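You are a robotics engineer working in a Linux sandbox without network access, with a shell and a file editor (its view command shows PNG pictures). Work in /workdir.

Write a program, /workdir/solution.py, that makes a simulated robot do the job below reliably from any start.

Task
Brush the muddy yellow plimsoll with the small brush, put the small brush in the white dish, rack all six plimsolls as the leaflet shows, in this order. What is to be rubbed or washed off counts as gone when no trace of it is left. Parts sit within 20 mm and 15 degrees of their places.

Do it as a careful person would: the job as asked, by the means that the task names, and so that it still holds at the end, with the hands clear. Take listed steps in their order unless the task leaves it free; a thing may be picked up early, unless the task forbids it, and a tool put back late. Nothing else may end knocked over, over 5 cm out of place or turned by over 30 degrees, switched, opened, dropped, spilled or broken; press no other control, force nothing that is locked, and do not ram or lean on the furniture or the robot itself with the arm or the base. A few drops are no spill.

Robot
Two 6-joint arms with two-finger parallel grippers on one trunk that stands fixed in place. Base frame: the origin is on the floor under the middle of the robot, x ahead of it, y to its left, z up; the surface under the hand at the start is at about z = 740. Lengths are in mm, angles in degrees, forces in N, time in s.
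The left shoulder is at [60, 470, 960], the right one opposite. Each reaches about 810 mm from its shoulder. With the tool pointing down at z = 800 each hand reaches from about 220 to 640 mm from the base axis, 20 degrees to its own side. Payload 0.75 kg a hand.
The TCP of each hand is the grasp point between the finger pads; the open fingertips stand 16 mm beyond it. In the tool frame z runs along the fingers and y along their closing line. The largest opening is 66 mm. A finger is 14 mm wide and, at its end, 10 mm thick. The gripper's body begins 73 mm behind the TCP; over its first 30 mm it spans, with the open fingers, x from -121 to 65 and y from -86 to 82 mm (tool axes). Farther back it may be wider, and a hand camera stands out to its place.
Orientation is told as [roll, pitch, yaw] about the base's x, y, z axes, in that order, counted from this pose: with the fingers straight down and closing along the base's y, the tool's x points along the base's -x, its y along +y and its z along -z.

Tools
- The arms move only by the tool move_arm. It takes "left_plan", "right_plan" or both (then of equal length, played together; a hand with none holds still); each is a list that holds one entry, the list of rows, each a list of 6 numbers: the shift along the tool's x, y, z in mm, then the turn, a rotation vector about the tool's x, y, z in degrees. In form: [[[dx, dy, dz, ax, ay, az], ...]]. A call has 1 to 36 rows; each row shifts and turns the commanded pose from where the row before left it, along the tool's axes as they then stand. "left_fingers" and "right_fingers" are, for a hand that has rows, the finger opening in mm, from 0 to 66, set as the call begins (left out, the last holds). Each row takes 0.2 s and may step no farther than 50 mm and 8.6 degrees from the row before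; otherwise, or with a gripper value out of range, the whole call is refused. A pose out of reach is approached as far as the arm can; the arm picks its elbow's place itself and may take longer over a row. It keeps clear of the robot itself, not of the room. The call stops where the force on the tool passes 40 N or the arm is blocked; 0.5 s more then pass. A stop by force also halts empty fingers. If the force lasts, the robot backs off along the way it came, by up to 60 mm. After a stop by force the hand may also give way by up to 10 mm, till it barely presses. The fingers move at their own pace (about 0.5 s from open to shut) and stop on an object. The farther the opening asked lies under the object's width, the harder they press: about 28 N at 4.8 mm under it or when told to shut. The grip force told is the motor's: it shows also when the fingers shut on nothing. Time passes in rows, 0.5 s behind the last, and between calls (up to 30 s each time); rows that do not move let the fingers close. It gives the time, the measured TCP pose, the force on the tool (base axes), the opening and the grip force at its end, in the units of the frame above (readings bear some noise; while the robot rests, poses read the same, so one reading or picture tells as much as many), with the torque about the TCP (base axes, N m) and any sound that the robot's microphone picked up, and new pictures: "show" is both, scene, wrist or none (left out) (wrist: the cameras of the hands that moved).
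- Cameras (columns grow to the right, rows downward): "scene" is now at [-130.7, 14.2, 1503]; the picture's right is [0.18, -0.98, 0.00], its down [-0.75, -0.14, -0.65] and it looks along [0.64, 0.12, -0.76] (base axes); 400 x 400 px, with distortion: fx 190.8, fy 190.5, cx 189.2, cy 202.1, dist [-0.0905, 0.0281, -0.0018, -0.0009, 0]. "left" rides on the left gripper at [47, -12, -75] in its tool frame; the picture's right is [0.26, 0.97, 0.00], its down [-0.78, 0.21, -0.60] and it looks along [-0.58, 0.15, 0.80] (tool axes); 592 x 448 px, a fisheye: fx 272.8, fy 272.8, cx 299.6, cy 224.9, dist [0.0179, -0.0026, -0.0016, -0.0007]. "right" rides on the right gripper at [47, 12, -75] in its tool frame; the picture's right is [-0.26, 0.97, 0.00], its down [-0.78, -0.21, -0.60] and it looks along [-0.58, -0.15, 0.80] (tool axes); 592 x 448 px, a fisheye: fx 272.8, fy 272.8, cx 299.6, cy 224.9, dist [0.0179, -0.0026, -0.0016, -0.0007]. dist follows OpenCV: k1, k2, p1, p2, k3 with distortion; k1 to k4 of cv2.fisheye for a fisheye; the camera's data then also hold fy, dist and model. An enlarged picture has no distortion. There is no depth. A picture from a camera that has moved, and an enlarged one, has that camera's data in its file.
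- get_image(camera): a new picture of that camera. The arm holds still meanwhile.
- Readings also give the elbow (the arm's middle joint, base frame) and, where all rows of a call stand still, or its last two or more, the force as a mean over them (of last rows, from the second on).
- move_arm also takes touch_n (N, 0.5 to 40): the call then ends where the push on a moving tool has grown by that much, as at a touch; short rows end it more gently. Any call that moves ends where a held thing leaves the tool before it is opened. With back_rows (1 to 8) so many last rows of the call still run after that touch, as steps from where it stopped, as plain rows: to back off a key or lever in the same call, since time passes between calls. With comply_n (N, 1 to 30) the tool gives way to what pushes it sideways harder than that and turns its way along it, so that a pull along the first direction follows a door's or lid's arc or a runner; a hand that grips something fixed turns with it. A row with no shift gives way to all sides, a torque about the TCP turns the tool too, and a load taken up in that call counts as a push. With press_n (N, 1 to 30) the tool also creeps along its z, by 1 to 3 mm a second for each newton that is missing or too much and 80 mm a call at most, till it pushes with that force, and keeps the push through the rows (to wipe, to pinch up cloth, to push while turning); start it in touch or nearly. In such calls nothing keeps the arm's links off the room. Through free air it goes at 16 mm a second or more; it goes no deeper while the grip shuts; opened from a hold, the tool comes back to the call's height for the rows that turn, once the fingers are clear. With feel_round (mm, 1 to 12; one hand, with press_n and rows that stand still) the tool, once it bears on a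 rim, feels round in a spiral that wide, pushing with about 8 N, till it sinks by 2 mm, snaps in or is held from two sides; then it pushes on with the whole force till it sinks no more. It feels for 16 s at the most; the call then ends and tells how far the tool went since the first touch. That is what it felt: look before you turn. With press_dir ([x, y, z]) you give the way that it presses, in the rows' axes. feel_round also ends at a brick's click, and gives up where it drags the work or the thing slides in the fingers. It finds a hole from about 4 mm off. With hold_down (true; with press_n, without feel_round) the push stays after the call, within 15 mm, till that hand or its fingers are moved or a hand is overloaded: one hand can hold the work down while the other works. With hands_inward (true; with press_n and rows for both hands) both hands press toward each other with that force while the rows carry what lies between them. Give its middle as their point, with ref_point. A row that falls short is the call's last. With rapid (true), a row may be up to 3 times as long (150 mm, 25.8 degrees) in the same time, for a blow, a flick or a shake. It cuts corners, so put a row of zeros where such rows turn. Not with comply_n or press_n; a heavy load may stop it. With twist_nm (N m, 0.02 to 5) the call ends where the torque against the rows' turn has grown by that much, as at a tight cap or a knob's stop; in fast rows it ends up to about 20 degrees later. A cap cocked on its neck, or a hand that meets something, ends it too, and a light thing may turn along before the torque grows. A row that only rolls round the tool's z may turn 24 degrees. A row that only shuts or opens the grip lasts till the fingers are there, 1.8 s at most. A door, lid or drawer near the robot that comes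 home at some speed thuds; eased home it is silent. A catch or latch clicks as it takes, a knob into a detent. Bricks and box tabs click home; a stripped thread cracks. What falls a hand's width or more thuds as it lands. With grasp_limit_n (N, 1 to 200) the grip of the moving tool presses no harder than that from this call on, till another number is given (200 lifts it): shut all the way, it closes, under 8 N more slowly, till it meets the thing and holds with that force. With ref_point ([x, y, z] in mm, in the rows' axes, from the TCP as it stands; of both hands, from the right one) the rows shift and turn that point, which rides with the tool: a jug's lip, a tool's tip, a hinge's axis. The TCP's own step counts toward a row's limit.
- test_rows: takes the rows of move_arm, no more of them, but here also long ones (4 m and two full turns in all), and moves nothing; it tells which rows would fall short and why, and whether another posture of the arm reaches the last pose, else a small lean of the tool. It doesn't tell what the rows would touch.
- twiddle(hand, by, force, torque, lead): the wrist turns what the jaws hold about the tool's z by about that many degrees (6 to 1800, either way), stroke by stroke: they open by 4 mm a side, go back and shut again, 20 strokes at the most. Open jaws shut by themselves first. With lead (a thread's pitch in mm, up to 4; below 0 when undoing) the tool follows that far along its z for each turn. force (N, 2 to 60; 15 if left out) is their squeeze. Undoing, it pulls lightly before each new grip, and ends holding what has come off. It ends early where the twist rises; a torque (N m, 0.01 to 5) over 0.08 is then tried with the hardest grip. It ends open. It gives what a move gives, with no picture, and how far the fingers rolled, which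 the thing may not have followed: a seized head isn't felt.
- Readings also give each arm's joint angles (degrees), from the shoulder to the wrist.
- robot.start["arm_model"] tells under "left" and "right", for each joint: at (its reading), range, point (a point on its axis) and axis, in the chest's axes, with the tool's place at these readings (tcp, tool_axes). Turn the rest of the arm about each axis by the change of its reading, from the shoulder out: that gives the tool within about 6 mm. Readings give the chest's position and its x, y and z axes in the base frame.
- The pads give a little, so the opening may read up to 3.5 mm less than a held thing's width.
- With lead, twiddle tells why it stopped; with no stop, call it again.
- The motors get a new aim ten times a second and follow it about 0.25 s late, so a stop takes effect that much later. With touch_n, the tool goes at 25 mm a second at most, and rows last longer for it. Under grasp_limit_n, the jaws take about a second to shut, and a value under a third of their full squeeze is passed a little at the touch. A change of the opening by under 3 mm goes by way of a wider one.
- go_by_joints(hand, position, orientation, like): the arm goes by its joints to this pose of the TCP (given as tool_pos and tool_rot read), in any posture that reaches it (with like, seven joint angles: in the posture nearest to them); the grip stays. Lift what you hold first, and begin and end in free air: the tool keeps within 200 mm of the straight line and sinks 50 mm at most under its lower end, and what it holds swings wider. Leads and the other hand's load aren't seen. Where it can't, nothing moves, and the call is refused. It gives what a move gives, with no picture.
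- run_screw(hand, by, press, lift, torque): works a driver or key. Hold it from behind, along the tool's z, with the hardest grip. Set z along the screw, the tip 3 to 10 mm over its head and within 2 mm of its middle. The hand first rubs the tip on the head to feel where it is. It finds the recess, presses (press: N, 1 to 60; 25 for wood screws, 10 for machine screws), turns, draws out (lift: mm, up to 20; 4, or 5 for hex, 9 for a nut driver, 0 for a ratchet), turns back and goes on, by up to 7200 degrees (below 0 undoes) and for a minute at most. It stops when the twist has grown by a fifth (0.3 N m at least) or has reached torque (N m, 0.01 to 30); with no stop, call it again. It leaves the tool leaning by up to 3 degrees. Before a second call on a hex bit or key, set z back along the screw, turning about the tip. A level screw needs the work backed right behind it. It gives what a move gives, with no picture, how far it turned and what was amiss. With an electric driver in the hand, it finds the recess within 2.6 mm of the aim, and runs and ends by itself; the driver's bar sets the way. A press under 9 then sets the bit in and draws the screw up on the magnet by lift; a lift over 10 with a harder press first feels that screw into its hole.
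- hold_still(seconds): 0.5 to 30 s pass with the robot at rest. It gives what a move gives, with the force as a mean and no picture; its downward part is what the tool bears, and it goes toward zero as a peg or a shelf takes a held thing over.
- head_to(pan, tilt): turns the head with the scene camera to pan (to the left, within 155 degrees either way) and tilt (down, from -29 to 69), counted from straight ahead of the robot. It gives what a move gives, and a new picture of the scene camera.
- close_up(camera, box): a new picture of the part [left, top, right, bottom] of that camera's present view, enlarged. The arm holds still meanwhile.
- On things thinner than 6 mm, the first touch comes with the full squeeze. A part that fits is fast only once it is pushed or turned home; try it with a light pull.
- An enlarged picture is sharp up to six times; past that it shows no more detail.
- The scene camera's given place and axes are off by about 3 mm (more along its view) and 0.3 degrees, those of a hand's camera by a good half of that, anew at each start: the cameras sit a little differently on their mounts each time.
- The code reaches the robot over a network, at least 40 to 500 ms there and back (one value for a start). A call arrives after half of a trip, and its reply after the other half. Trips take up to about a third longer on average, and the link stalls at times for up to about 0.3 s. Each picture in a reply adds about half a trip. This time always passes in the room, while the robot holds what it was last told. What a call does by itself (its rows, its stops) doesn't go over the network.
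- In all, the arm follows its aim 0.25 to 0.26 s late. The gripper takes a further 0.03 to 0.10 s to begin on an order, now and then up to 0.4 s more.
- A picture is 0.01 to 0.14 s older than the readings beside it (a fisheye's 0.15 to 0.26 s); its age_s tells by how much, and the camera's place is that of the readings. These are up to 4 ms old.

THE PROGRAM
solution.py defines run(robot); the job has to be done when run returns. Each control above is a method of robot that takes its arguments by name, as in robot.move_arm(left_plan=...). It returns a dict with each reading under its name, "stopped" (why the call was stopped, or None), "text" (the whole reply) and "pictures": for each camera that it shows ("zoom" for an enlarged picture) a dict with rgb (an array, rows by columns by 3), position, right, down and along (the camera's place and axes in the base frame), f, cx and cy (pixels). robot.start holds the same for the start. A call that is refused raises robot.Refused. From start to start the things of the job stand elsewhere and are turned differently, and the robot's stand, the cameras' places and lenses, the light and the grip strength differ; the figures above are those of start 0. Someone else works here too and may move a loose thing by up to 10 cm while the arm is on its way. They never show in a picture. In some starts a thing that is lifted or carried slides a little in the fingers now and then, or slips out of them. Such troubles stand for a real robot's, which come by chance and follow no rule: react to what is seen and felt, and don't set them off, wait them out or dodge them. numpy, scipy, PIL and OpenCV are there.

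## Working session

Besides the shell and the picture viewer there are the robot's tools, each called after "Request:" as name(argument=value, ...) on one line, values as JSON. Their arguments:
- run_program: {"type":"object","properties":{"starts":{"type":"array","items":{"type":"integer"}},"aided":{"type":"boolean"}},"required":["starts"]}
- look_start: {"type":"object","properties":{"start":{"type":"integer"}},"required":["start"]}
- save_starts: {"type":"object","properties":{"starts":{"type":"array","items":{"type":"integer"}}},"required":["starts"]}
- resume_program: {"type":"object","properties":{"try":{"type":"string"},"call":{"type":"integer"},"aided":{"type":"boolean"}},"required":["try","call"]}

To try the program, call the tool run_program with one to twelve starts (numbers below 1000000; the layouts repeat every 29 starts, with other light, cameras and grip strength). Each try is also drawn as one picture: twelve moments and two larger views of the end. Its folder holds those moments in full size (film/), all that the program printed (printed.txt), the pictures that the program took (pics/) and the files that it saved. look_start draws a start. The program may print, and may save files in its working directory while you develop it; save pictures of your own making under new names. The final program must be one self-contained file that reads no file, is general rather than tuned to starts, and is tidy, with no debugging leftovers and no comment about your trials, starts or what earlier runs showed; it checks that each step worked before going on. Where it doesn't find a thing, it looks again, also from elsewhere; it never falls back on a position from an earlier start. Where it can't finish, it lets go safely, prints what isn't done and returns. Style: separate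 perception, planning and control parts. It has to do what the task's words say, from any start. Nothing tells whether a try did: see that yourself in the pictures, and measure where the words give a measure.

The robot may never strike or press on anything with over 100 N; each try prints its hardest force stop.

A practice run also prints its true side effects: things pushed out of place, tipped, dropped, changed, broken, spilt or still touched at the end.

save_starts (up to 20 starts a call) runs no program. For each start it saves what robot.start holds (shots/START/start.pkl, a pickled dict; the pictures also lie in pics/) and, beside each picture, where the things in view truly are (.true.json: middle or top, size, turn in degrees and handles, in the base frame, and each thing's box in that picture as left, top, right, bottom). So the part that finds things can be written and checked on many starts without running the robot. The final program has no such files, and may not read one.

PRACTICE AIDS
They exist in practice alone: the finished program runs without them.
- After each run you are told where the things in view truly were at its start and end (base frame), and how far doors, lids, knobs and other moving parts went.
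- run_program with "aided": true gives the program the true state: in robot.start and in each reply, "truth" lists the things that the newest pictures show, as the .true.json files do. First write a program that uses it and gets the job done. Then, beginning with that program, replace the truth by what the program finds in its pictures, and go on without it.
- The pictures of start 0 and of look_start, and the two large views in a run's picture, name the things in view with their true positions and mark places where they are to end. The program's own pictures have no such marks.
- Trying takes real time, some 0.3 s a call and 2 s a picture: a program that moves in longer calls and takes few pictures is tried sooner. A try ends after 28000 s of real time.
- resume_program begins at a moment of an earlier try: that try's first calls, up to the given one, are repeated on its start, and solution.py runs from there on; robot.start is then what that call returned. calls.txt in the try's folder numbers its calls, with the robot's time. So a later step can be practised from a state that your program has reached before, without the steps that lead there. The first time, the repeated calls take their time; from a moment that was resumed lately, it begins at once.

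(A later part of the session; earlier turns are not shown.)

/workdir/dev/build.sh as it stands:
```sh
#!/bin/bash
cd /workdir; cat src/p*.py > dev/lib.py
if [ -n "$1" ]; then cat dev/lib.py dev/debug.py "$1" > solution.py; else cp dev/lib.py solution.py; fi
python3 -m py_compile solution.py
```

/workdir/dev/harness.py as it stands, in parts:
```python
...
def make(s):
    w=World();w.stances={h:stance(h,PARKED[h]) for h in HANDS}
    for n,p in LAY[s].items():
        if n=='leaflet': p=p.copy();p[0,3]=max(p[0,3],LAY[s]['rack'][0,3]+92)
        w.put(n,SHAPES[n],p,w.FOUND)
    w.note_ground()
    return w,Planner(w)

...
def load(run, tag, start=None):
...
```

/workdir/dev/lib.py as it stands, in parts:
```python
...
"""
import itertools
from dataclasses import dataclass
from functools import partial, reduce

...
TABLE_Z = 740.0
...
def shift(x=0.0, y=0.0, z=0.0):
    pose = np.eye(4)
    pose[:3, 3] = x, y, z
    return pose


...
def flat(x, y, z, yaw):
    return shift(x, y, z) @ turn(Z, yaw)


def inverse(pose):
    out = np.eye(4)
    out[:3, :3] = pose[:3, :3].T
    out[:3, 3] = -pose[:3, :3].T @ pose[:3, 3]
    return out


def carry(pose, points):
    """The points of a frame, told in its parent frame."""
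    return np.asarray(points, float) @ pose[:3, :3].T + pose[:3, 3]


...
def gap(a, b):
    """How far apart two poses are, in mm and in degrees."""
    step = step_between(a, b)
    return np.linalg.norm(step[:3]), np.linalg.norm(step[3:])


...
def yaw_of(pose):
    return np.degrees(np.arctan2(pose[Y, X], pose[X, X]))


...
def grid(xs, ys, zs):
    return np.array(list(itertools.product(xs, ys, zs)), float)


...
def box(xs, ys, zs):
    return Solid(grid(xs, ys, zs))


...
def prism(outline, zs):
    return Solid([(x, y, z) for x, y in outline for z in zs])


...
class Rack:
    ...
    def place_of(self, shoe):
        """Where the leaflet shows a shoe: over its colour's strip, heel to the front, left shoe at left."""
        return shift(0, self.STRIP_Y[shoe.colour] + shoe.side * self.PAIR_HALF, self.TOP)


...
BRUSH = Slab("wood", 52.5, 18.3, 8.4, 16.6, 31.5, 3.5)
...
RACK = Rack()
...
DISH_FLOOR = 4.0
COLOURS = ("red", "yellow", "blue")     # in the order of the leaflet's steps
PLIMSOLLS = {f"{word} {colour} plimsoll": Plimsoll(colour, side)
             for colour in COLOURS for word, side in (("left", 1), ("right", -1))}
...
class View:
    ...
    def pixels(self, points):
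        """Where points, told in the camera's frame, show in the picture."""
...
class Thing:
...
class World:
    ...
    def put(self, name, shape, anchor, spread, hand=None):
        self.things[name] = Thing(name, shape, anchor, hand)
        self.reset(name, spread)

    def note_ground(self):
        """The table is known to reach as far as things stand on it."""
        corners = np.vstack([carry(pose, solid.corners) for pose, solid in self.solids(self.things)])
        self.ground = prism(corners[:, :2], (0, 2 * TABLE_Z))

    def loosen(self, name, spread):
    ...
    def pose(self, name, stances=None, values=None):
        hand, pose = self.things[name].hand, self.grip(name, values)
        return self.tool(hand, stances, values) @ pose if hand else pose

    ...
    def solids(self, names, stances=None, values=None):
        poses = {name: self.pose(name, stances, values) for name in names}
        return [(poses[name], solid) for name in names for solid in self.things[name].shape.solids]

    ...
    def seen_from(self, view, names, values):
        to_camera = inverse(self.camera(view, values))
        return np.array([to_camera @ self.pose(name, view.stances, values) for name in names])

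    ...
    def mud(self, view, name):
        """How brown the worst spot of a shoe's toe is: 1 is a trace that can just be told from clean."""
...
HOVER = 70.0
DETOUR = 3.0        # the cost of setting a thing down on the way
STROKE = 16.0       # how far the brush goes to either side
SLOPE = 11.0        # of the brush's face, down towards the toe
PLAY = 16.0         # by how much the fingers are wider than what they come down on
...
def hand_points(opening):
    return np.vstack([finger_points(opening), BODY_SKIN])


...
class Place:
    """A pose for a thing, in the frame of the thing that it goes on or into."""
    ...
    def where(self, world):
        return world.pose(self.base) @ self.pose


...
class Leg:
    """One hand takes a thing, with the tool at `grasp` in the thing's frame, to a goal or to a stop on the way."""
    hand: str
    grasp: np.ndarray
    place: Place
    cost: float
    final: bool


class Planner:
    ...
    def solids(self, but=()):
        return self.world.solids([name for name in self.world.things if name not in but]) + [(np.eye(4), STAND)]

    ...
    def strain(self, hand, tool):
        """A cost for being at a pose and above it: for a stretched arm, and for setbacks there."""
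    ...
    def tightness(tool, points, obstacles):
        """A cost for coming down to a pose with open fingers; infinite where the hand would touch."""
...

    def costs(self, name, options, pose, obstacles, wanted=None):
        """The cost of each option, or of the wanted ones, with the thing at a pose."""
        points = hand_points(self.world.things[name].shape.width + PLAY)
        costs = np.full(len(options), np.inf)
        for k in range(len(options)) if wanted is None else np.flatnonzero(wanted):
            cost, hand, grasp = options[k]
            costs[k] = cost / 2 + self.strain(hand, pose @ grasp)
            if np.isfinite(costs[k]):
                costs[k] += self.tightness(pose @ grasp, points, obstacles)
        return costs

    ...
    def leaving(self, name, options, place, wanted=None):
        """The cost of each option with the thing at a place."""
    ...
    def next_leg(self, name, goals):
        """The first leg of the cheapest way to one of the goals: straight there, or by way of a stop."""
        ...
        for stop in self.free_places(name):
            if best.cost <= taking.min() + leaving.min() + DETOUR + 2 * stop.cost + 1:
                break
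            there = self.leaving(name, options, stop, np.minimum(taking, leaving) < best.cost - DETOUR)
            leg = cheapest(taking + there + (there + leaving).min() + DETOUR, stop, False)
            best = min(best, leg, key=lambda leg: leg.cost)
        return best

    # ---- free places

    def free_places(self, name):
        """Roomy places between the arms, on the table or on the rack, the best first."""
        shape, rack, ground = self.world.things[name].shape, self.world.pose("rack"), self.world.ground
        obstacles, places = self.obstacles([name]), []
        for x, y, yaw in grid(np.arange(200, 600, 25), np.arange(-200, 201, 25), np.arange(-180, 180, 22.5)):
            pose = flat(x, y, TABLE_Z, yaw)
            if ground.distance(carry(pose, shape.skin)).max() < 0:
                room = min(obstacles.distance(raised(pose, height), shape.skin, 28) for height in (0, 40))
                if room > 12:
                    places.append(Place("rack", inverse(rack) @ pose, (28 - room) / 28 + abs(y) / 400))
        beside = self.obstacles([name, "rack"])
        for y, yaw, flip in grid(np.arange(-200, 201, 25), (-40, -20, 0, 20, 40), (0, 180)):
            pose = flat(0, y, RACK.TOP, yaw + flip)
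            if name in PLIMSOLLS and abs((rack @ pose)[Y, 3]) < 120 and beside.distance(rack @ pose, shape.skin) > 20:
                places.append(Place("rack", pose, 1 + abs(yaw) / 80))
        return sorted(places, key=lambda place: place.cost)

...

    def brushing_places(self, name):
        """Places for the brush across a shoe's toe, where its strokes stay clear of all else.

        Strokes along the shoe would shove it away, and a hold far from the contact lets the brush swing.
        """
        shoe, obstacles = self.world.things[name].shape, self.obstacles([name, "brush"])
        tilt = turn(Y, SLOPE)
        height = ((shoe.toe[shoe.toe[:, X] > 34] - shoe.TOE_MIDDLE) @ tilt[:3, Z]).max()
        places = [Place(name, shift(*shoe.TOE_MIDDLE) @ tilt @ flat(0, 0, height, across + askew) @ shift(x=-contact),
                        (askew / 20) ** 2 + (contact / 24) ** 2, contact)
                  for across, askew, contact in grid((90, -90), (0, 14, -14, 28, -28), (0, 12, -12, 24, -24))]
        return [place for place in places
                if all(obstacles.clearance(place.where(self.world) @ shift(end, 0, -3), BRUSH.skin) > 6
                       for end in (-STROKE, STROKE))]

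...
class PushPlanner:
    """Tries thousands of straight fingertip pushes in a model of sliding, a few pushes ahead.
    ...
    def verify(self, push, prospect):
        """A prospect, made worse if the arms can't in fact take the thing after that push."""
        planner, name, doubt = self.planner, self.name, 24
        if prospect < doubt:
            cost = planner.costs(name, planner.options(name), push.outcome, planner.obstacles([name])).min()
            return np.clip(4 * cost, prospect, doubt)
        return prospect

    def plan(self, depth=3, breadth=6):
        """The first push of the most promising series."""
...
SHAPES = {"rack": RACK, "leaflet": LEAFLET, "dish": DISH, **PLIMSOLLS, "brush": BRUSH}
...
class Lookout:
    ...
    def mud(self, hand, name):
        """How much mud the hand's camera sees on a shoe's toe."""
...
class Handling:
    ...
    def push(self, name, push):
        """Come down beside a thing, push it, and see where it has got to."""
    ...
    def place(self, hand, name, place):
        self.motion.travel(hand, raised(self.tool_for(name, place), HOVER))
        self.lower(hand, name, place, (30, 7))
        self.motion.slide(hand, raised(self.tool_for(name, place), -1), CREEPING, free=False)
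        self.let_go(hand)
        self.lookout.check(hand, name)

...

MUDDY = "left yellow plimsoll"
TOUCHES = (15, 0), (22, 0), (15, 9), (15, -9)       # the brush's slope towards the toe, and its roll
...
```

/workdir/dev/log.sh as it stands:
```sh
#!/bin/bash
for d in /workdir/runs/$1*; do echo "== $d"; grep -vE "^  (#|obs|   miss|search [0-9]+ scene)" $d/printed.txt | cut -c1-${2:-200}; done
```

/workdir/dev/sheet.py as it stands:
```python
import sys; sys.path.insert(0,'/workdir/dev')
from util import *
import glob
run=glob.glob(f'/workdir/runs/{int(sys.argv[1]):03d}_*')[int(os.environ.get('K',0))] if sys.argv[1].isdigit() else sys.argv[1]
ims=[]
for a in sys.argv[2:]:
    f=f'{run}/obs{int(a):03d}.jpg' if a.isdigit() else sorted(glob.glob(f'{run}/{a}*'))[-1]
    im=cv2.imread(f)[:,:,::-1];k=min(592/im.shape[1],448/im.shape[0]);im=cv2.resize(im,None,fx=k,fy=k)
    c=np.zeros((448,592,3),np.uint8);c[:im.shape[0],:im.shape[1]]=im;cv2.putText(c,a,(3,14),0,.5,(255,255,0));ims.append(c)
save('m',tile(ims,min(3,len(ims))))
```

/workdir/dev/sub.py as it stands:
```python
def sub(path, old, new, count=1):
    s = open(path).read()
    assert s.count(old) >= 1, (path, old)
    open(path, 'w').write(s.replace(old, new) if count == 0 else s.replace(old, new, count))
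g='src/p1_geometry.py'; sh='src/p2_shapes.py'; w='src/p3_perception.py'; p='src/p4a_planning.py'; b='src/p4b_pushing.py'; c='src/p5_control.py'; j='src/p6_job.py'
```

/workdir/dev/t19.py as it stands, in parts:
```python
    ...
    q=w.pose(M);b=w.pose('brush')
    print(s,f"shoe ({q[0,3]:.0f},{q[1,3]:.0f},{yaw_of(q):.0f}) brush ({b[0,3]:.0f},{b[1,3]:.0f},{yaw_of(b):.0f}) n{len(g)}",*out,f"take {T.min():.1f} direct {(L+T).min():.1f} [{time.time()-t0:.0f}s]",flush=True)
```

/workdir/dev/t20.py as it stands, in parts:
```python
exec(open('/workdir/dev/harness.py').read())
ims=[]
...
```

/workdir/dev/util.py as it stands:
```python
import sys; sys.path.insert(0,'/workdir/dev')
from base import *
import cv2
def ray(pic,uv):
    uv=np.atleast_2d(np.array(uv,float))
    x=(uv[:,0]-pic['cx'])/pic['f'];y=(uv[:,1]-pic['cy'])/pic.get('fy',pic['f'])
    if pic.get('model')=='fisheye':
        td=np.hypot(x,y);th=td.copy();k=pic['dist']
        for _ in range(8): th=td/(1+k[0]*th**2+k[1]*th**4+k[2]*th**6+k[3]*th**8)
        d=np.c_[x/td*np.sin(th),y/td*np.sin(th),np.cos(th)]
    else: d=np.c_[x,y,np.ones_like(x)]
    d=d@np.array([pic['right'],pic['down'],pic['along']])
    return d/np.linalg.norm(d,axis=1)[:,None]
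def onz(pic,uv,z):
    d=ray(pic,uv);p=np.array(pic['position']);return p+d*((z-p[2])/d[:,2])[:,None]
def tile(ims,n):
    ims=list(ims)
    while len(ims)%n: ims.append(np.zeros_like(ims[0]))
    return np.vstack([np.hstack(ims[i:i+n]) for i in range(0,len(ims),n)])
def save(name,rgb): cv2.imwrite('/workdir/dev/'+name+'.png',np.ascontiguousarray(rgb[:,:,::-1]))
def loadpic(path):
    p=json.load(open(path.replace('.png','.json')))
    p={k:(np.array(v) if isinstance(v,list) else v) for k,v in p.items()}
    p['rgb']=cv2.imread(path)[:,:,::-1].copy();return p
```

View /workdir/dev/m.png

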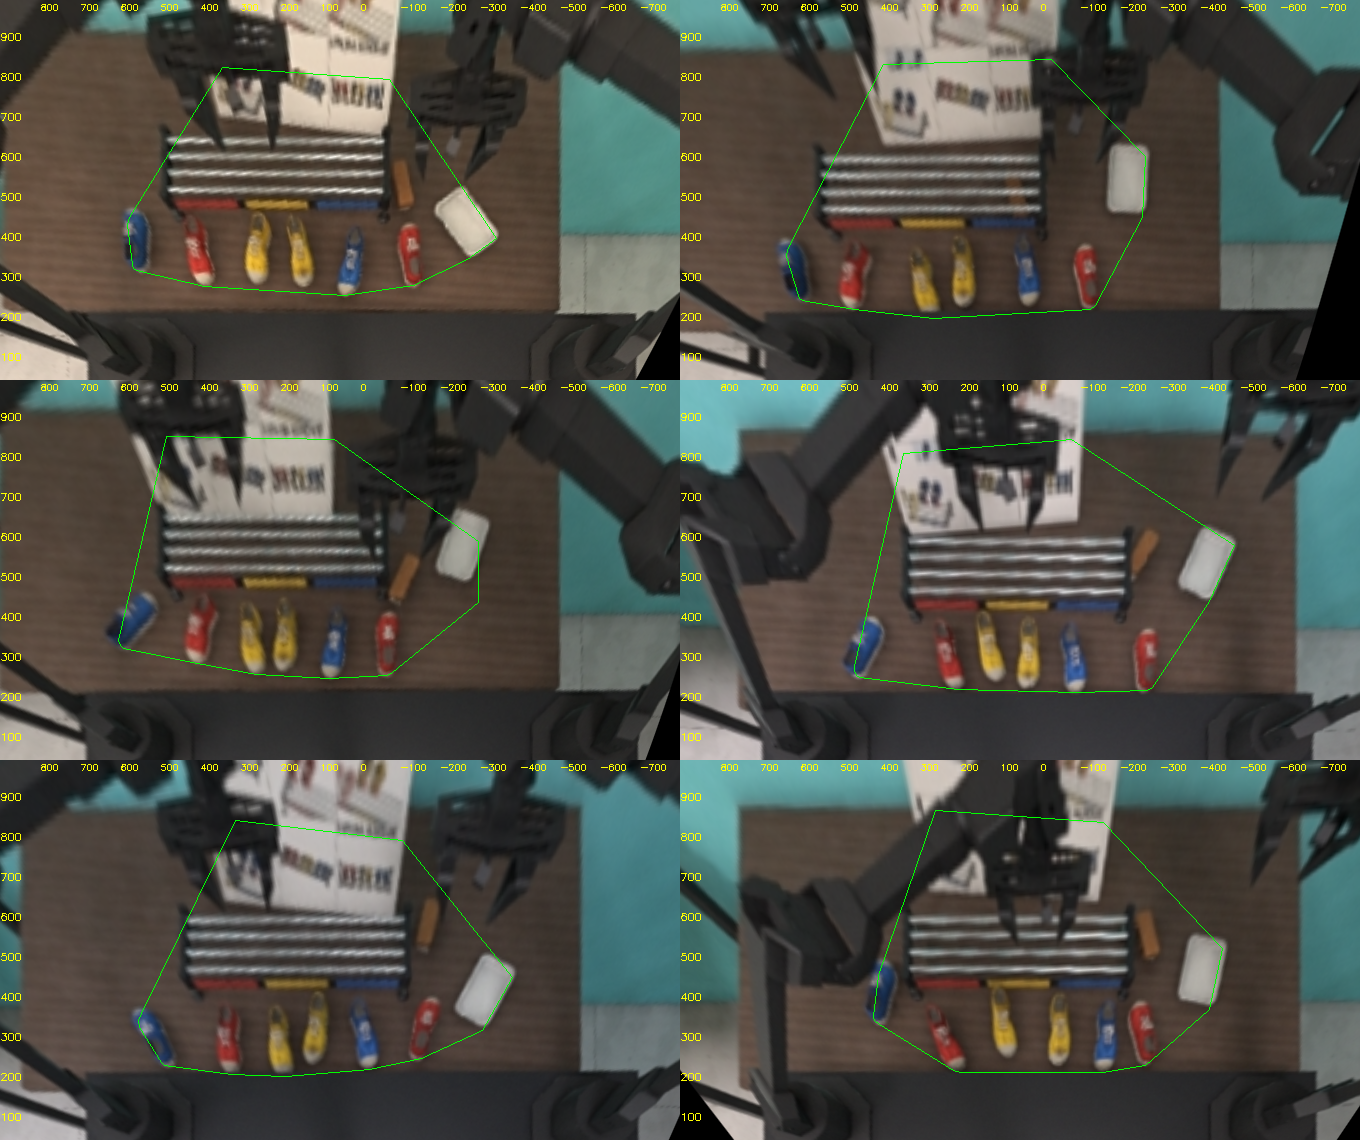

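```bash
cd /workdir; cat > /tmp/ed.py <<'E'
exec(open('dev/sub.py').read())
sub(g,'import itertools\n','import itertools\nfrom contextlib import contextmanager\n')
sub(w,'''        """The table is known to reach as far as things stand on it."""
        corners = np.vstack([carry(pose, solid.corners) for pose, solid in self.solids(self.things)])
        self.ground = prism(corners[:, :2], (0, 2 * TABLE_Z))
''','''        """The table, which stands square to the robot, is known to reach as far as things stand on it."""
        corners = np.vstack([carry(pose, solid.corners) for pose, solid in self.solids(self.things)])
        self.ground = box(*np.c_[corners.min(0), corners.max(0)][:2], (0, 2 * TABLE_Z))

    @contextmanager
    def supposing(self, name, pose):
        """Let a thing stand elsewhere for a moment, to plan ahead."""
        thing, values = self.things[name], self.values.copy()
        self.things[name], self.values[self.slots[name]] = Thing(name, thing.shape, pose), 0
        try:
            yield
        finally:
            self.things[name], self.values = thing, values
''')
sub(p,'''    def brushing_places(self, name):''','''    def brushing_places(self, name, askews=(0, 14, -14, 28, -28)):''')
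sub(p,'''grid((90, -90), (0, 14, -14, 28, -28), (0, 12, -12, 24, -24))''','''grid((90, -90), askews, (0, 12, -12, 24, -24))''')
open(p,'a').write('''
    def brushing_stop(self, name):
        """A place on the table where a shoe is so much easier to brush that it pays to move it; else None."""
        def effort(places):
            return min(((taking + self.leaving("brush", holds, place)).min() for place in places), default=np.inf)

        holds = self.options("brush")
        taking = self.taking("brush", holds)
        good = np.argsort(taking)[:min(np.isfinite(taking).sum(), 14)]
        holds, taking, options = [holds[k] for k in good], taking[good], self.options(name)
        lifting = self.taking(name, options)
        best, least = None, effort(self.brushing_places(name)) - DETOUR / 2 if holds else 0
        for stop in self.free_places(name, on_rack=False):
            if least < taking.min(initial=np.inf) + lifting.min() / 2 + stop.cost + 1.5:
                break
            moving = (lifting + self.leaving(name, options, stop, lifting < 2 * least)).min() / 2
            if moving + taking.min() < least:
                with self.world.supposing(name, stop.where(self.world)):
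                    cost = moving + effort(self.brushing_places(name, [0]))
                if cost < least:
                    best, least = stop, cost
        return best
''')
sub(p,'''    def free_places(self, name):''','''    def free_places(self, name, on_rack=True):''')
sub(p,'''            if name in PLIMSOLLS and abs(''','''            if on_rack and name in PLIMSOLLS and abs(''')
E
python /tmp/ed.py; ./dev/build.sh dev/e0.py; cat > dev/t12.py <<'E'
exec(open('/workdir/dev/harness.py').read())
M='left yellow plimsoll'
def d(q): return f"({q[0,3]:.0f},{q[1,3]:.0f},{q[2,3]-740:.0f},{yaw_of(q):.0f})"
def room(w,pl,name,log):
    for k in range(6):
        t0=time.time()
        c=pl.taking(name,pl.options(name)).min()
        if c<5: return
        p=PushPlanner(pl,name).plan()
        log.append(f'PUSH({name},{c:.1f},{time.time()-t0:.0f}s)')
        if not p: return
        w.put(name,SHAPES[name],p.outcome,w.FOUND)
def bring(w,pl,name,goals,log):
    for k in range(4):
        room(w,pl,name,log)
        t0=time.time()
        g=goals()
        if not g: log.append('NOGOAL');return
        leg=pl.next_leg(name,g)
        q=leg.place.where(w);br=leg.place.contact is not None
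        log.append(f"{''.join(x[0] for x in name.split())}:{leg.hand[0]}{leg.cost:.1f}"+('' if leg.final else "@"+d(q))+(f'[{time.time()-t0:.0f}s]' if time.time()-t0>3 else '')+(f' x{leg.grasp[0,3]:.0f} c{leg.place.contact:.0f} b{yaw_of(leg.place.pose):.0f} n{len(g)}' if br else ''))
        if not np.isfinite(leg.cost): log.append('FAIL');return
        if br: return leg
        w.put(name,SHAPES[name],q,w.FOUND)
        if leg.final: return leg
    log.append('FAIL')
import builtins;_p=print
def print(*a,**k): pass
for s in map(int,sys.argv[1:]):
    w,pl=make(s);log=[]
    room(w,pl,'brush',log)
    t0=time.time();stop=pl.brushing_stop(M)
    log.append(f"{d(w.pose(M))}STOP{d(stop.where(w)) if stop else '-'}[{time.time()-t0:.0f}s]")
    if stop: bring(w,pl,M,lambda:[stop],log)
    leg=bring(w,pl,'brush',lambda:pl.brushing_places(M),log)
    if leg: w.put('brush',BRUSH,inverse(leg.grasp),w.IN_HAND,leg.hand)
    bring(w,pl,'brush',lambda:[Place('dish',flat(0,0,DISH_FLOOR,a)) for a in (0,180)],log)
    for n,sh in sorted(PLIMSOLLS.items(),key=lambda i:(COLOURS.index(i[1].colour),gap(w.pose('rack')@RACK.place_of(i[1]),w.pose(i[0]))[0])): bring(w,pl,n,lambda:[Place('rack',RACK.place_of(sh))],log)
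    _p(s,*log,flush=True)
E
export OMP_NUM_THREADS=1; (timeout 550 python dev/t12.py 1 2 4 9 11 12 14 15 > /tmp/a.txt 2>&1 &) ; timeout 550 python dev/t12.py 19 21 22 23 26 27 0 6 > /tmp/b.txt 2>&1; sleep 5; cat /tmp/a.txt /tmp/b.txt
```

```text
1 (363,146,0,-177)STOP(350,150,0,-112)[9s] lyp:l0.8 b:r6.1 x15 c0 b118 n22 b:r0.0 rrp:l0.2 lrp:r3.8@(350,-75,0,-45)[5s] lrp:l0.4 ryp:l0.5 lyp:l0.7 lbp:l0.9 rbp:l5.2@(375,0,0,90)[6s] rbp:r2.1
2 (348,166,0,173)STOP(350,150,0,-135)[9s] lyp:l0.4 b:r1.0[4s] x0 c0 b-90 n36 b:r0.0 rrp:l0.2 lrp:r4.2@(350,-75,0,-23)[5s] lrp:l0.8 ryp:l3.3 lyp:l0.4 lbp:l1.1 rbp:l5.1@(350,0,0,-23)[7s] rbp:r2.1
4 (345,183,0,177)STOP(300,-175,0,-68)[12s] lyp:l6.4[20s] b:r5.6 x30 c24 b-90 n50 b:r0.0 rrp:l0.2 lrp:r3.9@(325,-25,0,-23)[5s] lrp:l0.5 ryp:l0.2 lyp:l3.1 lbp:l0.9 rbp:l2.2
9 (369,118,0,175)STOP-[7s] b:r4.9 x-15 c-12 b-90 n34 b:r0.2 rrp:l0.3 lrp:r4.5@(325,-100,0,-23)[5s] lrp:l1.0 ryp:l0.5 lyp:l0.4 lbp:l1.5 rbp:l2.3
11 (311,79,0,-179)STOP(325,100,0,-112)[18s] lyp:l0.5 b:r8.1 x40 c24 b90 n42 b:r0.0 rrp:l0.4 lrp:r5.3@(325,-150,0,-45)[21s] lrp:l1.5 lyp:l0.3 ryp:l0.6 lbp:l1.8 rbp:l3.9@(275,0,0,-135)[7s] rbp:r0.5
12 (304,24,0,179)STOP(325,25,0,-135)[17s] lyp:l0.4 b:r2.9 x15 c24 b90 n18 b:r0.0 rrp:l0.2 lrp:r7.1@(325,-200,0,-68)[18s] lrp:l2.6 lyp:l1.0 ryp:l4.4@(275,50,0,90)[9s] ryp:l1.0 lbp:r0.2 rbp:l4.0@(275,0,0,-135)[7s] rbp:r0.4
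14 (371,149,0,-153)STOP-[7s] b:r1.3[4s] x0 c0 b-90 n44 b:r0.0 rrp:l0.3 lrp:l1.8 lyp:l0.4 ryp:l0.9 lbp:l1.1 rbp:l5.2@(375,0,0,90)[8s] rbp:r2.1
15 (326,132,0,179)STOP(325,25,0,-112)[59s] lyp:l0.1 b:r4.1 x30 c24 b90 n32 b:r0.0 rrp:l0.4 lrp:r5.3@(275,100,0,-90)[13s] lrp:l0.4 ryp:l0.5 lyp:l0.3 lbp:r4.0@(275,0,0,-135)[6s] lbp:l1.0 rbp:l3.6@(275,0,0,-135)[7s] rbp:r0.5
19 (314,109,0,173)STOP-[10s] b:r16.3@(475,-200,0,-180)[23s] b:r7.0[12s] x0 c-24 b118 n10 b:r0.0 rrp:l0.3 lrp:r4.9@(325,-125,0,-45)[13s] lrp:l1.2 lyp:l0.2 ryp:l0.5 lbp:l1.0 rbp:l4.0@(275,0,0,-135)[7s] rbp:r0.5
21 (355,162,0,180)STOP(350,150,0,-180)[11s] lyp:l0.4 b:r2.4 x-15 c0 b-90 n34 b:r0.2 rrp:l0.2 lrp:r3.8@(350,-25,0,-158)[6s] lrp:l0.6 ryp:l0.9 lyp:l0.5 lbp:l0.9 rbp:l3.2
22 (347,159,0,-180)STOP(350,75,0,-180)[7s] lyp:l0.2 b:r1.2 x-15 c-12 b-90 n34 b:r0.0 rrp:l0.3 lrp:r4.7@(350,-100,0,-23)[7s] lrp:l1.2 ryp:l0.5 lyp:l0.2 lbp:l3.6@(300,0,0,-90)[4s] lbp:l0.5 rbp:l5.2@(375,0,0,90)[7s] rbp:r2.1
23 (309,-46,0,-178)STOP(325,-25,0,-112)[43s] lyp:r0.1 b:r6.0[4s] x-30 c-24 b-90 n40 b:r0.0 rrp:l0.2 lrp:r8.6@(482,-25,63,0)[23s] lrp:l2.1 ryp:l5.1@(275,50,0,-112)[8s] ryp:l0.8 lyp:l1.0 lbp:r0.2 rbp:l3.7@(275,0,0,-135)[9s] rbp:r0.4
26 (351,128,0,168)STOP(350,100,0,-180)[9s] lyp:l0.2 b:r1.3[3s] x0 c0 b90 n34 b:r0.0 rrp:l0.2 lrp:r4.7@(350,-125,0,-45)[7s] lrp:l1.1 ryp:l0.2 lyp:l0.2 lbp:r3.5@(300,0,0,-90)[6s] lbp:l0.5 rbp:l5.2@(350,0,0,-23)[10s] rbp:r2.1
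27 (377,122,0,164)STOP-[37s] b:r6.6 x-30 c-24 b-90 n46 b:r4.3@(500,-125,0,0)[6s] b:r0.1 rrp:l0.3 lrp:r4.9@(300,-150,0,-90)[13s] lrp:l1.1 lyp:l0.4 ryp:l0.5 lbp:l1.5 rbp:l5.1@(350,0,0,-23)[10s] rbp:r2.1
0 PUSH(brush,inf,18s) (358,151,0,-169)STOP-[7s] b:r1.9 x0 c0 b-104 n36 b:r3.7@(325,-50,0,-180)[4s] b:r0.0 rrp:l0.2 lrp:r4.2@(350,-75,0,-23)[5s] lrp:l0.8 ryp:l0.5 lyp:l0.5 lbp:l1.0 rbp:l5.2@(300,0,0,-112)[7s] rbp:l2.1
6 PUSH(brush,inf,18s) (313,158,0,174)STOP(300,175,0,-135)[24s] lyp:l0.4 b:r3.8 x-30 c-12 b-90 n24 b:r0.0 rrp:l0.4 lrp:l0.5 ryp:l0.7 lyp:l0.2 lbp:l0.2 rbp:l1.1
```

```bash
cd /workdir; cat > /tmp/ed.py <<'E'
exec(open('dev/sub.py').read())
s=open(p).read()
i=s.index('    def costs(self');k=s.index('    # ---- free places')
s=s[:i]+'''    def holding(self, name, options, poses, obstacles, spent=0, limit=np.inf, wary=1):
        """What each option has cost so far, plus having the thing at some poses; infinite past a limit."""
        points = hand_points(self.world.things[name].shape.width + PLAY)
        costs = spent + np.array([cost / 2 for cost, _, _ in options])
        for k, (_, hand, grasp) in enumerate(options):
            if costs[k] < limit:
                costs[k] += wary * max(self.strain(hand, pose @ grasp) for pose in poses)
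            if costs[k] < limit:
                costs[k] += max(self.tightness(pose @ grasp, points, obstacles) for pose in poses)
        return np.where(costs < limit, costs, np.inf)

    def taking(self, name, options):
        """The cost of each option with the thing where it is."""
        if self.world.things[name].hand:
            return np.r_[0, np.full(len(options) - 1, np.inf)]
        return self.holding(name, options, [self.world.pose(name)], self.obstacles([name]))

    def leaving(self, name, options, place, spent=0, limit=np.inf):
        """What each option has cost so far, plus having the thing at a place."""
        obstacles = self.obstacles([name] if place.base == "rack" else [name, place.base])
        pose, spent = place.where(self.world), spent + place.cost
        if place.contact is None:
            return self.holding(name, options, [pose], obstacles, spent, limit)
        levers = np.array([grasp[X, 3] - place.contact for _, _, grasp in options])
        ends = [pose @ shift(x=end) for end in (-STROKE, STROKE)]
        return self.holding(name, options, ends, obstacles, spent + (levers / 12) ** 2, limit, wary=3)

    def straight_leg(self, name, options, spent, goals, limit=np.inf):
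        """The cheapest leg that ends at one of the goals; its hand is None if none costs less than a limit."""
        best = Leg(None, None, None, limit)
        for goal in sorted(goals, key=lambda goal: goal.cost):
            costs = self.leaving(name, options, goal, spent, best.cost)
            if costs.min() < best.cost:
                best = Leg(*options[np.argmin(costs)][1:], goal, costs.min())
        return best

    def next_leg(self, name, goals):
        """The first leg of the cheapest way to one of the goals: straight there, or by way of a stop."""
        options = self.options(name)
        taking = self.taking(name, options)
        best = self.straight_leg(name, options, taking, goals)
        if best.cost < (HARDLY if self.world.things[name].hand else taking.min() + DETOUR + 1):
            return best
        easiest = self.straight_leg(name, options, 0, goals).cost
        ending = np.min([self.leaving(name, options, goal, 0, easiest + 4) for goal in goals] or [np.inf], axis=0)
        for stop in self.free_places(name):
            if best.cost <= taking.min() + easiest + DETOUR + 2 * stop.cost + 1:
                break
            second = self.leaving(name, options, stop, ending + DETOUR, best.cost - taking.min()).min()
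            costs = self.leaving(name, options, stop, taking + second, best.cost)
            if costs.min() < best.cost:
                best = Leg(*options[np.argmin(costs)][1:], stop, costs.min(), final=False)
        return best

'''+s[k:]
i=s.index('    def brushing_stop')
s=s[:i]+'''    def brushing_stop(self, name):
        """A place on the table where a shoe is so much easier to brush that it pays to move it; else None."""
        holds, options = self.options("brush"), self.options(name)
        taking, lifting = self.taking("brush", holds), self.taking(name, options)
        taker = holds[np.argmin(taking)][1]
        taking = np.minimum(taking, [taking.min() + DETOUR * (1.5 if hand == taker else 2.5) for _, hand, _ in holds])
        best, least = None, self.straight_leg("brush", holds, taking, self.brushing_places(name)).cost - DETOUR
        for stop in self.free_places(name, on_rack=False):
            if least <= taking.min() + lifting.min() + stop.cost + 1.5:
                break
            moving = self.leaving(name, options, stop, lifting, least - taking.min()).min()
            if np.isfinite(moving):
                with self.world.supposing(name, stop.where(self.world)):
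                    leg = self.straight_leg("brush", holds, taking + moving, self.brushing_places(name, [0]), least)
                if leg.hand:
                    best, least = stop, leg.cost
        return best
'''
open(p,'w').write(s)
sub(p,'(askew / 20) ** 2 + (contact / 24) ** 2','(askew / 14) ** 2 + (contact / 24) ** 2')
sub(p,'''    final: bool
''','''    final: bool = True
''')
sub(p,'''DETOUR = 3.0        # the cost of setting a thing down on the way
''','''DETOUR = 3.0        # the cost of setting a thing down on the way
HARDLY = 14.0       # the cost above which a thing that is in the hand is rather taken anew
''')
sub(b,'planner.costs(name, planner.options(name), push.outcome, planner.obstacles([name])).min()','planner.holding(name, planner.options(name), [push.outcome], planner.obstacles([name])).min()')
E
python /tmp/ed.py; ./dev/build.sh dev/e0.py; export OMP_NUM_THREADS=1; (timeout 550 python dev/t12.py 1 2 4 9 11 12 14 15 > /tmp/a.txt 2>&1 &) ; timeout 550 python dev/t12.py 19 21 22 23 26 27 0 6 > /tmp/b.txt 2>&1; sleep 15; cat /tmp/a.txt /tmp/b.txt
```

```text
1 (363,146,0,-177)STOP-[9s] b:r8.1@(350,-175,0,-158)[11s] b:r1.7 x0 c0 b-90 n22 b:r4.5@(500,-125,0,23)[8s] b:r0.1 rrp:l0.2 lrp:r3.8@(350,-75,0,-45)[6s] lrp:l0.4 lyp:l0.2 ryp:l0.9 lbp:l0.9 rbp:l5.2@(375,0,0,90)[6s] rbp:r2.1
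2 (348,166,0,173)STOP(325,150,0,-135)[11s] lyp:l0.5 b:r1.1 x0 c0 b-90 n30 b:r0.0 rrp:l0.2 lrp:r4.2@(350,-75,0,-23)[6s] lrp:l0.8 ryp:l0.9 lyp:l0.2 lbp:l1.1 rbp:l5.1@(350,0,0,-23)[6s] rbp:r2.1
4 (345,183,0,177)STOP(350,175,0,-158)[15s] lyp:l0.4 b:r10.8@(300,-150,0,-90)[18s] b:l2.0 x-15 c-12 b-90 n20 b:l5.4@(300,-150,0,-90)[102s] b:r0.0 rrp:l0.2 lrp:l0.8 lyp:l0.2 ryp:l0.5 lbp:l0.9 rbp:l2.2
9 (369,118,0,175)STOP-[7s] b:r5.8 x-15 c-12 b-90 n34 b:r0.2 rrp:l0.3 lrp:r4.5@(325,-100,0,-23)[6s] lrp:l1.0 ryp:l0.5 lyp:l0.4 lbp:l1.5 rbp:l2.3
11 (311,79,0,-179)STOP(325,100,0,-112)[26s] lyp:l0.5 b:r9.1[18s] x40 c24 b90 n42 b:r0.0 rrp:l0.4 lrp:r5.3@(325,-150,0,-45)[9s] lrp:l1.5 lyp:l0.3 ryp:l0.6 lbp:l1.8 rbp:l3.9@(275,0,0,-135)[7s] rbp:r0.5
12 (304,24,0,179)STOP(325,25,0,-135)[20s] lyp:l0.4 b:r3.2 x30 c24 b90 n18 b:r0.0 rrp:l0.2 lrp:r7.1@(325,-200,0,-68)[10s] lrp:l2.6 lyp:l1.0 ryp:l4.4@(275,50,0,90)[7s] ryp:l1.0 lbp:r0.2 rbp:l4.0@(275,0,0,-135)[8s] rbp:r0.4
14 (371,149,0,-153)STOP-[6s] b:r2.6 x0 c0 b-104 n44 b:r0.0 rrp:l0.3 lrp:l1.8 lyp:l0.4 ryp:l0.9 lbp:l1.1 rbp:l5.2@(375,0,0,90)[5s] rbp:r2.1
19 (314,109,0,173)STOP(325,100,0,-135)[14s] lyp:l0.6 b:r8.9[11s] x30 c24 b104 n12 b:r0.0 rrp:l0.3 lrp:r4.9@(325,-125,0,-45)[8s] lrp:l1.2 lyp:l0.5 ryp:l0.5 lbp:l1.0 rbp:l4.0@(275,0,0,-135)[7s] rbp:r0.5
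21 (355,162,0,180)STOP-[14s] b:r3.7@(350,-25,0,-158)[12s] b:l0.2 x0 c0 b90 n30 b:l3.3@(350,-25,0,-158)[6s] b:r0.0 rrp:l0.2 lrp:r3.8@(350,-25,0,-158)[5s] lrp:l0.6 ryp:l0.9 lyp:l0.5 lbp:l0.9 rbp:l3.2
22 (347,159,0,-180)STOP(350,75,0,-180)[7s] lyp:l0.2 b:r1.3 x-15 c-12 b-90 n34 b:r0.0 rrp:l0.3 lrp:r4.7@(350,-100,0,-23)[6s] lrp:l1.2 ryp:l0.5 lyp:l0.2 lbp:l3.6@(300,0,0,-90)[5s] lbp:l0.5 rbp:l5.2@(375,0,0,90)[6s] rbp:r2.1
23 (309,-46,0,-178)STOP(325,-25,0,-112)[35s] lyp:r0.1 b:r6.1 x-30 c-24 b-90 n40 b:r0.0 rrp:l0.2 lrp:r8.6@(482,-25,63,0)[19s] lrp:l2.1 ryp:l5.1@(275,50,0,-112)[7s] ryp:l0.8 lyp:l1.0 lbp:r0.2 rbp:l3.7@(275,0,0,-135)[8s] rbp:r0.4
26 (351,128,0,168)STOP(375,100,0,-90)[10s] lyp:l0.2 b:r0.7 x0 c0 b-90 n18 b:r0.0 rrp:l0.2 lrp:r4.6@(300,125,0,90)[6s] lrp:l0.4 ryp:l0.2 lyp:l2.5 lbp:r3.5@(300,0,0,-90)[5s] lbp:l0.5 rbp:l5.2@(350,0,0,-23)[6s] rbp:r2.1
27 (377,122,0,164)STOP-[7s] b:r7.0 x-30 c-24 b-90 n46 b:r4.3@(500,-125,0,0)[5s] b:r0.1 rrp:l0.3 lrp:r4.9@(300,-150,0,-90)[6s] lrp:l1.1 lyp:l0.4 ryp:l0.5 lbp:l1.5 rbp:l5.1@(350,0,0,-23)[6s] rbp:r2.1
0 PUSH(brush,inf,21s) (358,151,0,-169)STOP-[6s] b:r2.1 x0 c0 b-90 n36 b:r3.7@(325,-50,0,0)[5s] b:r0.0 rrp:l0.2 lrp:r4.2@(350,-75,0,-23)[6s] lrp:l0.8 ryp:l0.5 lyp:l0.5 lbp:l1.0 rbp:l5.2@(300,0,0,-112)[6s] rbp:l2.1
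6 PUSH(brush,inf,22s) (313,158,0,174)STOP(300,175,0,-135)[28s] lyp:l0.4 b:r4.6 x-15 c-12 b-90 n24 b:r0.2 rrp:l0.4 lrp:l0.5 ryp:l0.7 lyp:l0.2 lbp:l0.2 rbp:l1.1
```

```bash
cd /workdir; cat > dev/t21.py <<'E'
exec(open('/workdir/dev/harness.py').read())
import os
for d in sorted(glob.glob('/workdir/runs/0[12]*')):
    run,start=int(d.split('/')[-1][:3]),int(d.split('start')[1])
    if run<17: continue
    out=[]
    for k in range(1,7):
        if not os.path.exists(f'{d}/obs{k:03d}.pkl'): continue
        w,v=load(run,k,start)
        if v.camera!='scene': continue
        for n in ('left yellow plimsoll','right yellow plimsoll'):
            if n not in w.things: continue
            px=v.pixels(carry(w.seen_from(v,[n],w.values)[0],[52,0,28]))
            if abs(px/v.rgb.shape[1::-1]-.5).max()<.42:
                m=w.mud(v,n);out.append(f"{n[0]} {w.debug[1]:.3f}/{w.debug[2]:.3f}")
    print(run,start,*out,sep='  ')
E
OMP_NUM_THREADS=1 python dev/t21.py; dev/log.sh 021_start4 220 | head -40
```

```text
17  3  r 0.014/0.084  l 0.070/0.171  r 0.020/0.084  l 0.060/0.178  r 0.018/0.080
17  5  l 0.071/0.168  r 0.012/0.077  l 0.073/0.169  r 0.011/0.083
17  8  r 0.009/0.089  l 0.070/0.128  r 0.009/0.091  r 0.007/0.093  l 0.073/0.136
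18  0  r 0.013/0.094  l 0.074/0.159  r 0.014/0.085  l 0.073/0.165
19  0
20  0
21  12  r 0.010/0.091  l 0.064/0.147  r 0.007/0.088  l 0.063/0.152  r 0.006/0.086
21  27  l 0.069/0.177  r 0.009/0.077
21  4  r 0.018/0.091  l 0.058/0.167  r 0.015/0.093  l 0.063/0.167
21  6  r 0.010/0.079  r 0.008/0.081  l 0.074/0.169
22  101  r 0.020/0.081  l 0.089/0.153  r 0.018/0.089  l 0.082/0.152
22  14  r 0.012/0.099  r 0.014/0.093  l 0.072/0.173
22  43  r 0.015/0.093  r 0.015/0.097  l 0.079/0.161
22  72  r 0.012/0.089  r 0.011/0.091  l 0.075/0.176
== /workdir/runs/021_start4
STOCK rack(528,202,0 y0 t0) leaflet(664,281,0 y0 t0) dish(568,-248,0 y-19 t0) lrp(332,-65,0 y0 t0) rrp(359,390,0 y162 t0) lyp(341,184,0 y177 t0) ryp(335,264,0 y-178 t0) lbp(324,64,-0 y173 t0) rbp(385,552,-0 y-37 t0) brus
LEG brush from (481,-104,-0 y-25 t0) right cost 14.0 final False to (325,0,-0 y-180 t0) grasp x 40 axis [-0.  0. -1.] [15s]
trouble: the right arm stopped: stopped in row 8 (right hand): the held thing left the tool; the commanded pose is now the measured one
the brush has slipped out of the right hand
STOCK rack(528,202,0 y0 t0) leaflet(664,281,0 y0 t0) dish(567,-249,-0 y-19 t0) lrp(331,-65,0 y0 t0) rrp(359,390,0 y162 t0) lyp(341,184,0 y177 t0) ryp(335,264,0 y-178 t0) lbp(324,64,-0 y172 t0) rbp(385,552,-0 y-37 t0) bru
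LEG brush from (587,-150,-0 y-22 t0) right cost 13.8 final False to (325,0,0 y-0 t0) grasp x -30 axis [ 0.2  0.  -1. ] [19s]
PLACED brush [-5.1 -1.2 -1.5 -0.  -0.2 -0.2]
LEG brush from (320,-1,-1 y-0 t0) left cost 5.1 final True to (289,186,28 y-3 t16) grasp x 0 axis [-0.2  0.  -1. ] [4s]
  search 14 left lyp (363,177,0 y171 t0) [1.7s]
trouble: not where it was: the left yellow plimsoll
STOCK rack(529,202,0 y0 t0) leaflet(664,281,0 y0 t0) dish(568,-248,-0 y-19 t0) lrp(332,-65,0 y0 t0) rrp(359,390,0 y162 t0) ryp(334,264,0 y-178 t0) lbp(324,63,-0 y173 t0) rbp(385,551,-0 y-37 t0) brush(314,235,125 y-4 t16)
LEG brush from (314,235,125 y-4 t16) left cost 0.9 final True to (312,185,29 y37 t15) grasp x 2 axis [-0.3  0.  -1. ] [0s]
  search 15 left lyp (361,195,63 y163 t0) [2.0s]
trouble: not where it was: the left yellow plimsoll
  search 20 left lyp none [0.7s]
  search 21 left lyp (380,174,-0 y159 t0) [1.9s]
STOCK rack(529,202,0 y0 t0) leaflet(660,280,0 y-1 t0) dish(568,-248,-0 y-19 t0) lrp(332,-65,0 y0 t0) rrp(360,390,0 y162 t0) ryp(335,264,0 y-178 t0) lbp(324,63,-0 y173 t0) rbp(386,552,-1 y-37 t0) brush(326,235,149 y7 t21)
LEG brush from (326,235,149 y7 t21) left cost 0.7 final True to (331,193,28 y25 t15) grasp x 5 axis [-0.4  0.  -0.9] [0s]
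  search 22 left lyp (390,160,0 y130 t0) [2.1s]
trouble: not where it was: the left yellow plimsoll
STOCK rack(529,202,0 y0 t0) leaflet(659,280,0 y-0 t0) dish(568,-248,-0 y-19 t0) lrp(332,-65,0 y0 t0) rrp(360,390,0 y162 t0) ryp(335,264,0 y-178 t0) lbp(324,63,-0 y173 t0) rbp(386,552,-1 y-37 t0) brush(327,269,122 y27 t15
LEG brush from (327,269,122 y27 t15) left cost 0.6 final True to (358,200,29 y11 t15) grasp x 4 axis [-0.4  0.  -0.9] [0s]
  search 23 left lyp (404,151,0 y119 t0) [1.5s]
trouble: not where it was: the left yellow plimsoll
STOCK rack(529,202,0 y0 t0) leaflet(659,280,0 y0 t0) dish(568,-248,-0 y-19 t0) lrp(332,-65,0 y0 t1) rrp(360,390,0 y162 t0) ryp(335,264,0 y-178 t0) lbp(324,63,-0 y173 t0) rbp(386,552,-1 y-37 t0) brush(381,277,89 y13 t17) 
LEG brush from (381,277,89 y13 t17) left cost 0.7 final True to (372,197,27 y-1 t15) grasp x 6 axis [-0.4  0.  -0.9] [0s]
  search 24 left lyp none [2.0s]
trouble: not where it was: the left yellow plimsoll
STOCK rack(529,202,-0 y0 t0) leaflet(659,279,0 y-0 t0) dish(568,-248,-0 y-19 t0) lrp(332,-65,0 y0 t1) rrp(359,390,0 y162 t0) ryp(335,264,0 y-178 t0) lbp(324,63,-0 y173 t0) rbp(386,552,-1 y-37 t0) brush(422,98,122 y2 t16)
LEG brush from (422,98,122 y2 t16) left cost 3.0 final True to (392,171,33 y-120 t15) grasp x 5 axis [-0.5  0.  -0.9] [0s]
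  search 26 left lyp (416,121,-0 y111 t0) [2.3s]
trouble: not where it was: the left yellow plimsoll
STOCK rack(529,202,-0 y0 t0) leaflet(657,279,0 y-1 t0) dish(568,-248,-0 y-19 t0) lrp(332,-65,0 y0 t1) rrp(360,390,0 y162 t0) ryp(335,264,0 y-178 t0) lbp(324,63,-0 y173 t0) rbp(386,552,-1 y-37 t0) brush(416,119,126 y-120 
LEG brush from (416,119,126 y-120 t18) left cost 0.7 final True to (397,169,28 y-115 t15) grasp x 7 axis [-0.5  0.  -0.9] [0s]
  search 27 left lyp (411,94,0 y116 t0) [1.5s]
trouble: not where it was: the left yellow plimsoll
PLACED brush [-1.2  0.9 -0.2 -0.   0.  -0.1]
Not done: brush the muddy plimsoll; put the brush in the dish; rack the red plimsolls; rack the yellow plimsolls; rack the blue plimsolls; see that all is in its place
CPU 227.510052662
```

```bash
cd /workdir; grep -nE -A22 "^LEG brush from \(481" runs/021_start4/printed.txt | cut -c1-200; ls runs/021_start4/film | head -30; python dev/sheet.py runs/021_start4 12 13 14 15 16 17
```

```text
51:LEG brush from (481,-104,-0 y-25 t0) right cost 14.0 final False to (325,0,-0 y-180 t0) grasp x 40 axis [-0.  0. -1.] [15s]
52-  #26 t113 right rows 25 pos [520.2, -124.4, 834.3] F [1.7, 0.7, 3.2] w 53.1 g 0.2 
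53-     miss [ 1.7 -2.5  1.6] q [  37.   55.   44.    1.   81. -119.] run [   0.    23.7    4.     0.4   -5.5 -168. ] lag [ 0.   -0.31 -0.07  0.1  -0.18 -0.12]
54-  #27 t114 right rows 1 pos [520.1, -124.5, 833.9] F [1.9, 0.7, 4.3] w 53.1 g 0.1 
55-  obs 14 right dish:28/28 lrp:70/82 lyp:24/24 lbp:66/98 brush:60/60
56-  #28 t117 right rows 7 pos [515.8, -122.8, 799.4] F [-0.9, -1.8, 2.8] w 53.1 g 0.0 
57-     miss [-1.8 -0.3 -0.5] q [  37.   57.   47.    0.   76. -119.] run [ 0.3  2.1  2.5 -0.  -4.5 -0.1] lag [ 0.07 -0.18 -0.58  0.16 -0.04 -0.21]
58-  #29 t118 right rows 1 pos [515.8, -122.8, 799.1] F [-2.8, -1.8, 2.5] w 53.1 g 0.2 
59-  obs 15 right dish:22/22 lrp:66/85 lyp:23/23 lbp:41/67 brush:56/60
60-  #30 t121 right rows 7 pos [514.2, -123.2, 757.9] F [-11.5, -9.0, 2.6] w 53.1 g 0.0 
61-     miss [-2.9 -0.9 -3.4] q [  37.   61.   48.    0.   72. -119.] run [-0.   3.6 -0.1  0.  -4.  -0.1] lag [-0.03 -0.52 -0.54  0.13 -0.34 -0.29]
62-  #31 t123 right rows 6 pos [517.8, -122.3, 759.3] F [7.2, 6.0, -6.1] w 52.8 g 0.0 
63-     miss [ 0.7  0.  -2. ] q [  37.   61.   47.    0.   72. -119.] run [-0.1 -0.2 -0.2 -0.  -0.3 -0.1] lag [ 0.   -2.46 -0.42  0.17 -0.18 -0.18]
64-  #32 t125 right rows 4 pos [518.9, -121.6, 760.6] F [1.7, 1.5, -0.4] w 35.1 g 33.0 
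65-  #33 t128 right rows 10 pos [517.9, -121.9, 825.4] F [3.2, 3.5, -4.7] w 35.1 g 33.0 
66-     miss [-1.4 -0.2 -5.2] q [  37.   56.   44.    1.   80. -119.] run [-0.  -5.5 -2.9 -0.   8.4  0. ] lag [ 0.01 -2.63 -0.73 -0.05  0.16 -0.04]
67-  #34 t129 right rows 1 pos [518.0, -121.7, 825.9] F [3.8, 2.6, -5.7] w 35.1 g 32.7 
68-  obs 16 right rack:0/11 dish:26/26 lbp:34/61 brush:28/28 grip [ 0.   0.1  0.2 -0.1  0.2 -0.4]
69-  #35 t133 right rows 28 pos [480.5, -87.0, 871.3] F [-10.6, -9.9, -1.8] w 0.1 g 25.6 stopped in row 8 (right hand): the held thing left the tool; the commanded pose is now the measured one
70-trouble: the right arm stopped: stopped in row 8 (right hand): the held thing left the tool; the commanded pose is now the measured one
71-the brush has slipped out of the right hand
72-  #36 t138 right rows 24 pos [251.2, -563.9, 1080.0] F [6.1, -2.4, 3.9] w 66.0 g 0.0 
73-     miss [ 2.  -3.1  1.9] q [-28. -28. 113.   2.  94. -27.] run [-68.1 -79.   68.3  -0.1  10.9  58.5] lag [ 1.34 -1.02 -0.13 -1.24  1.02  1.82]
00_0s.png
01_29s.png
02_65s.png
03_89s.png
04_139s.png
05_198s.png
06_274s.png
07_341s.png
08_424s.png
09_527s.png
10_693s.png
11_850s.png
```

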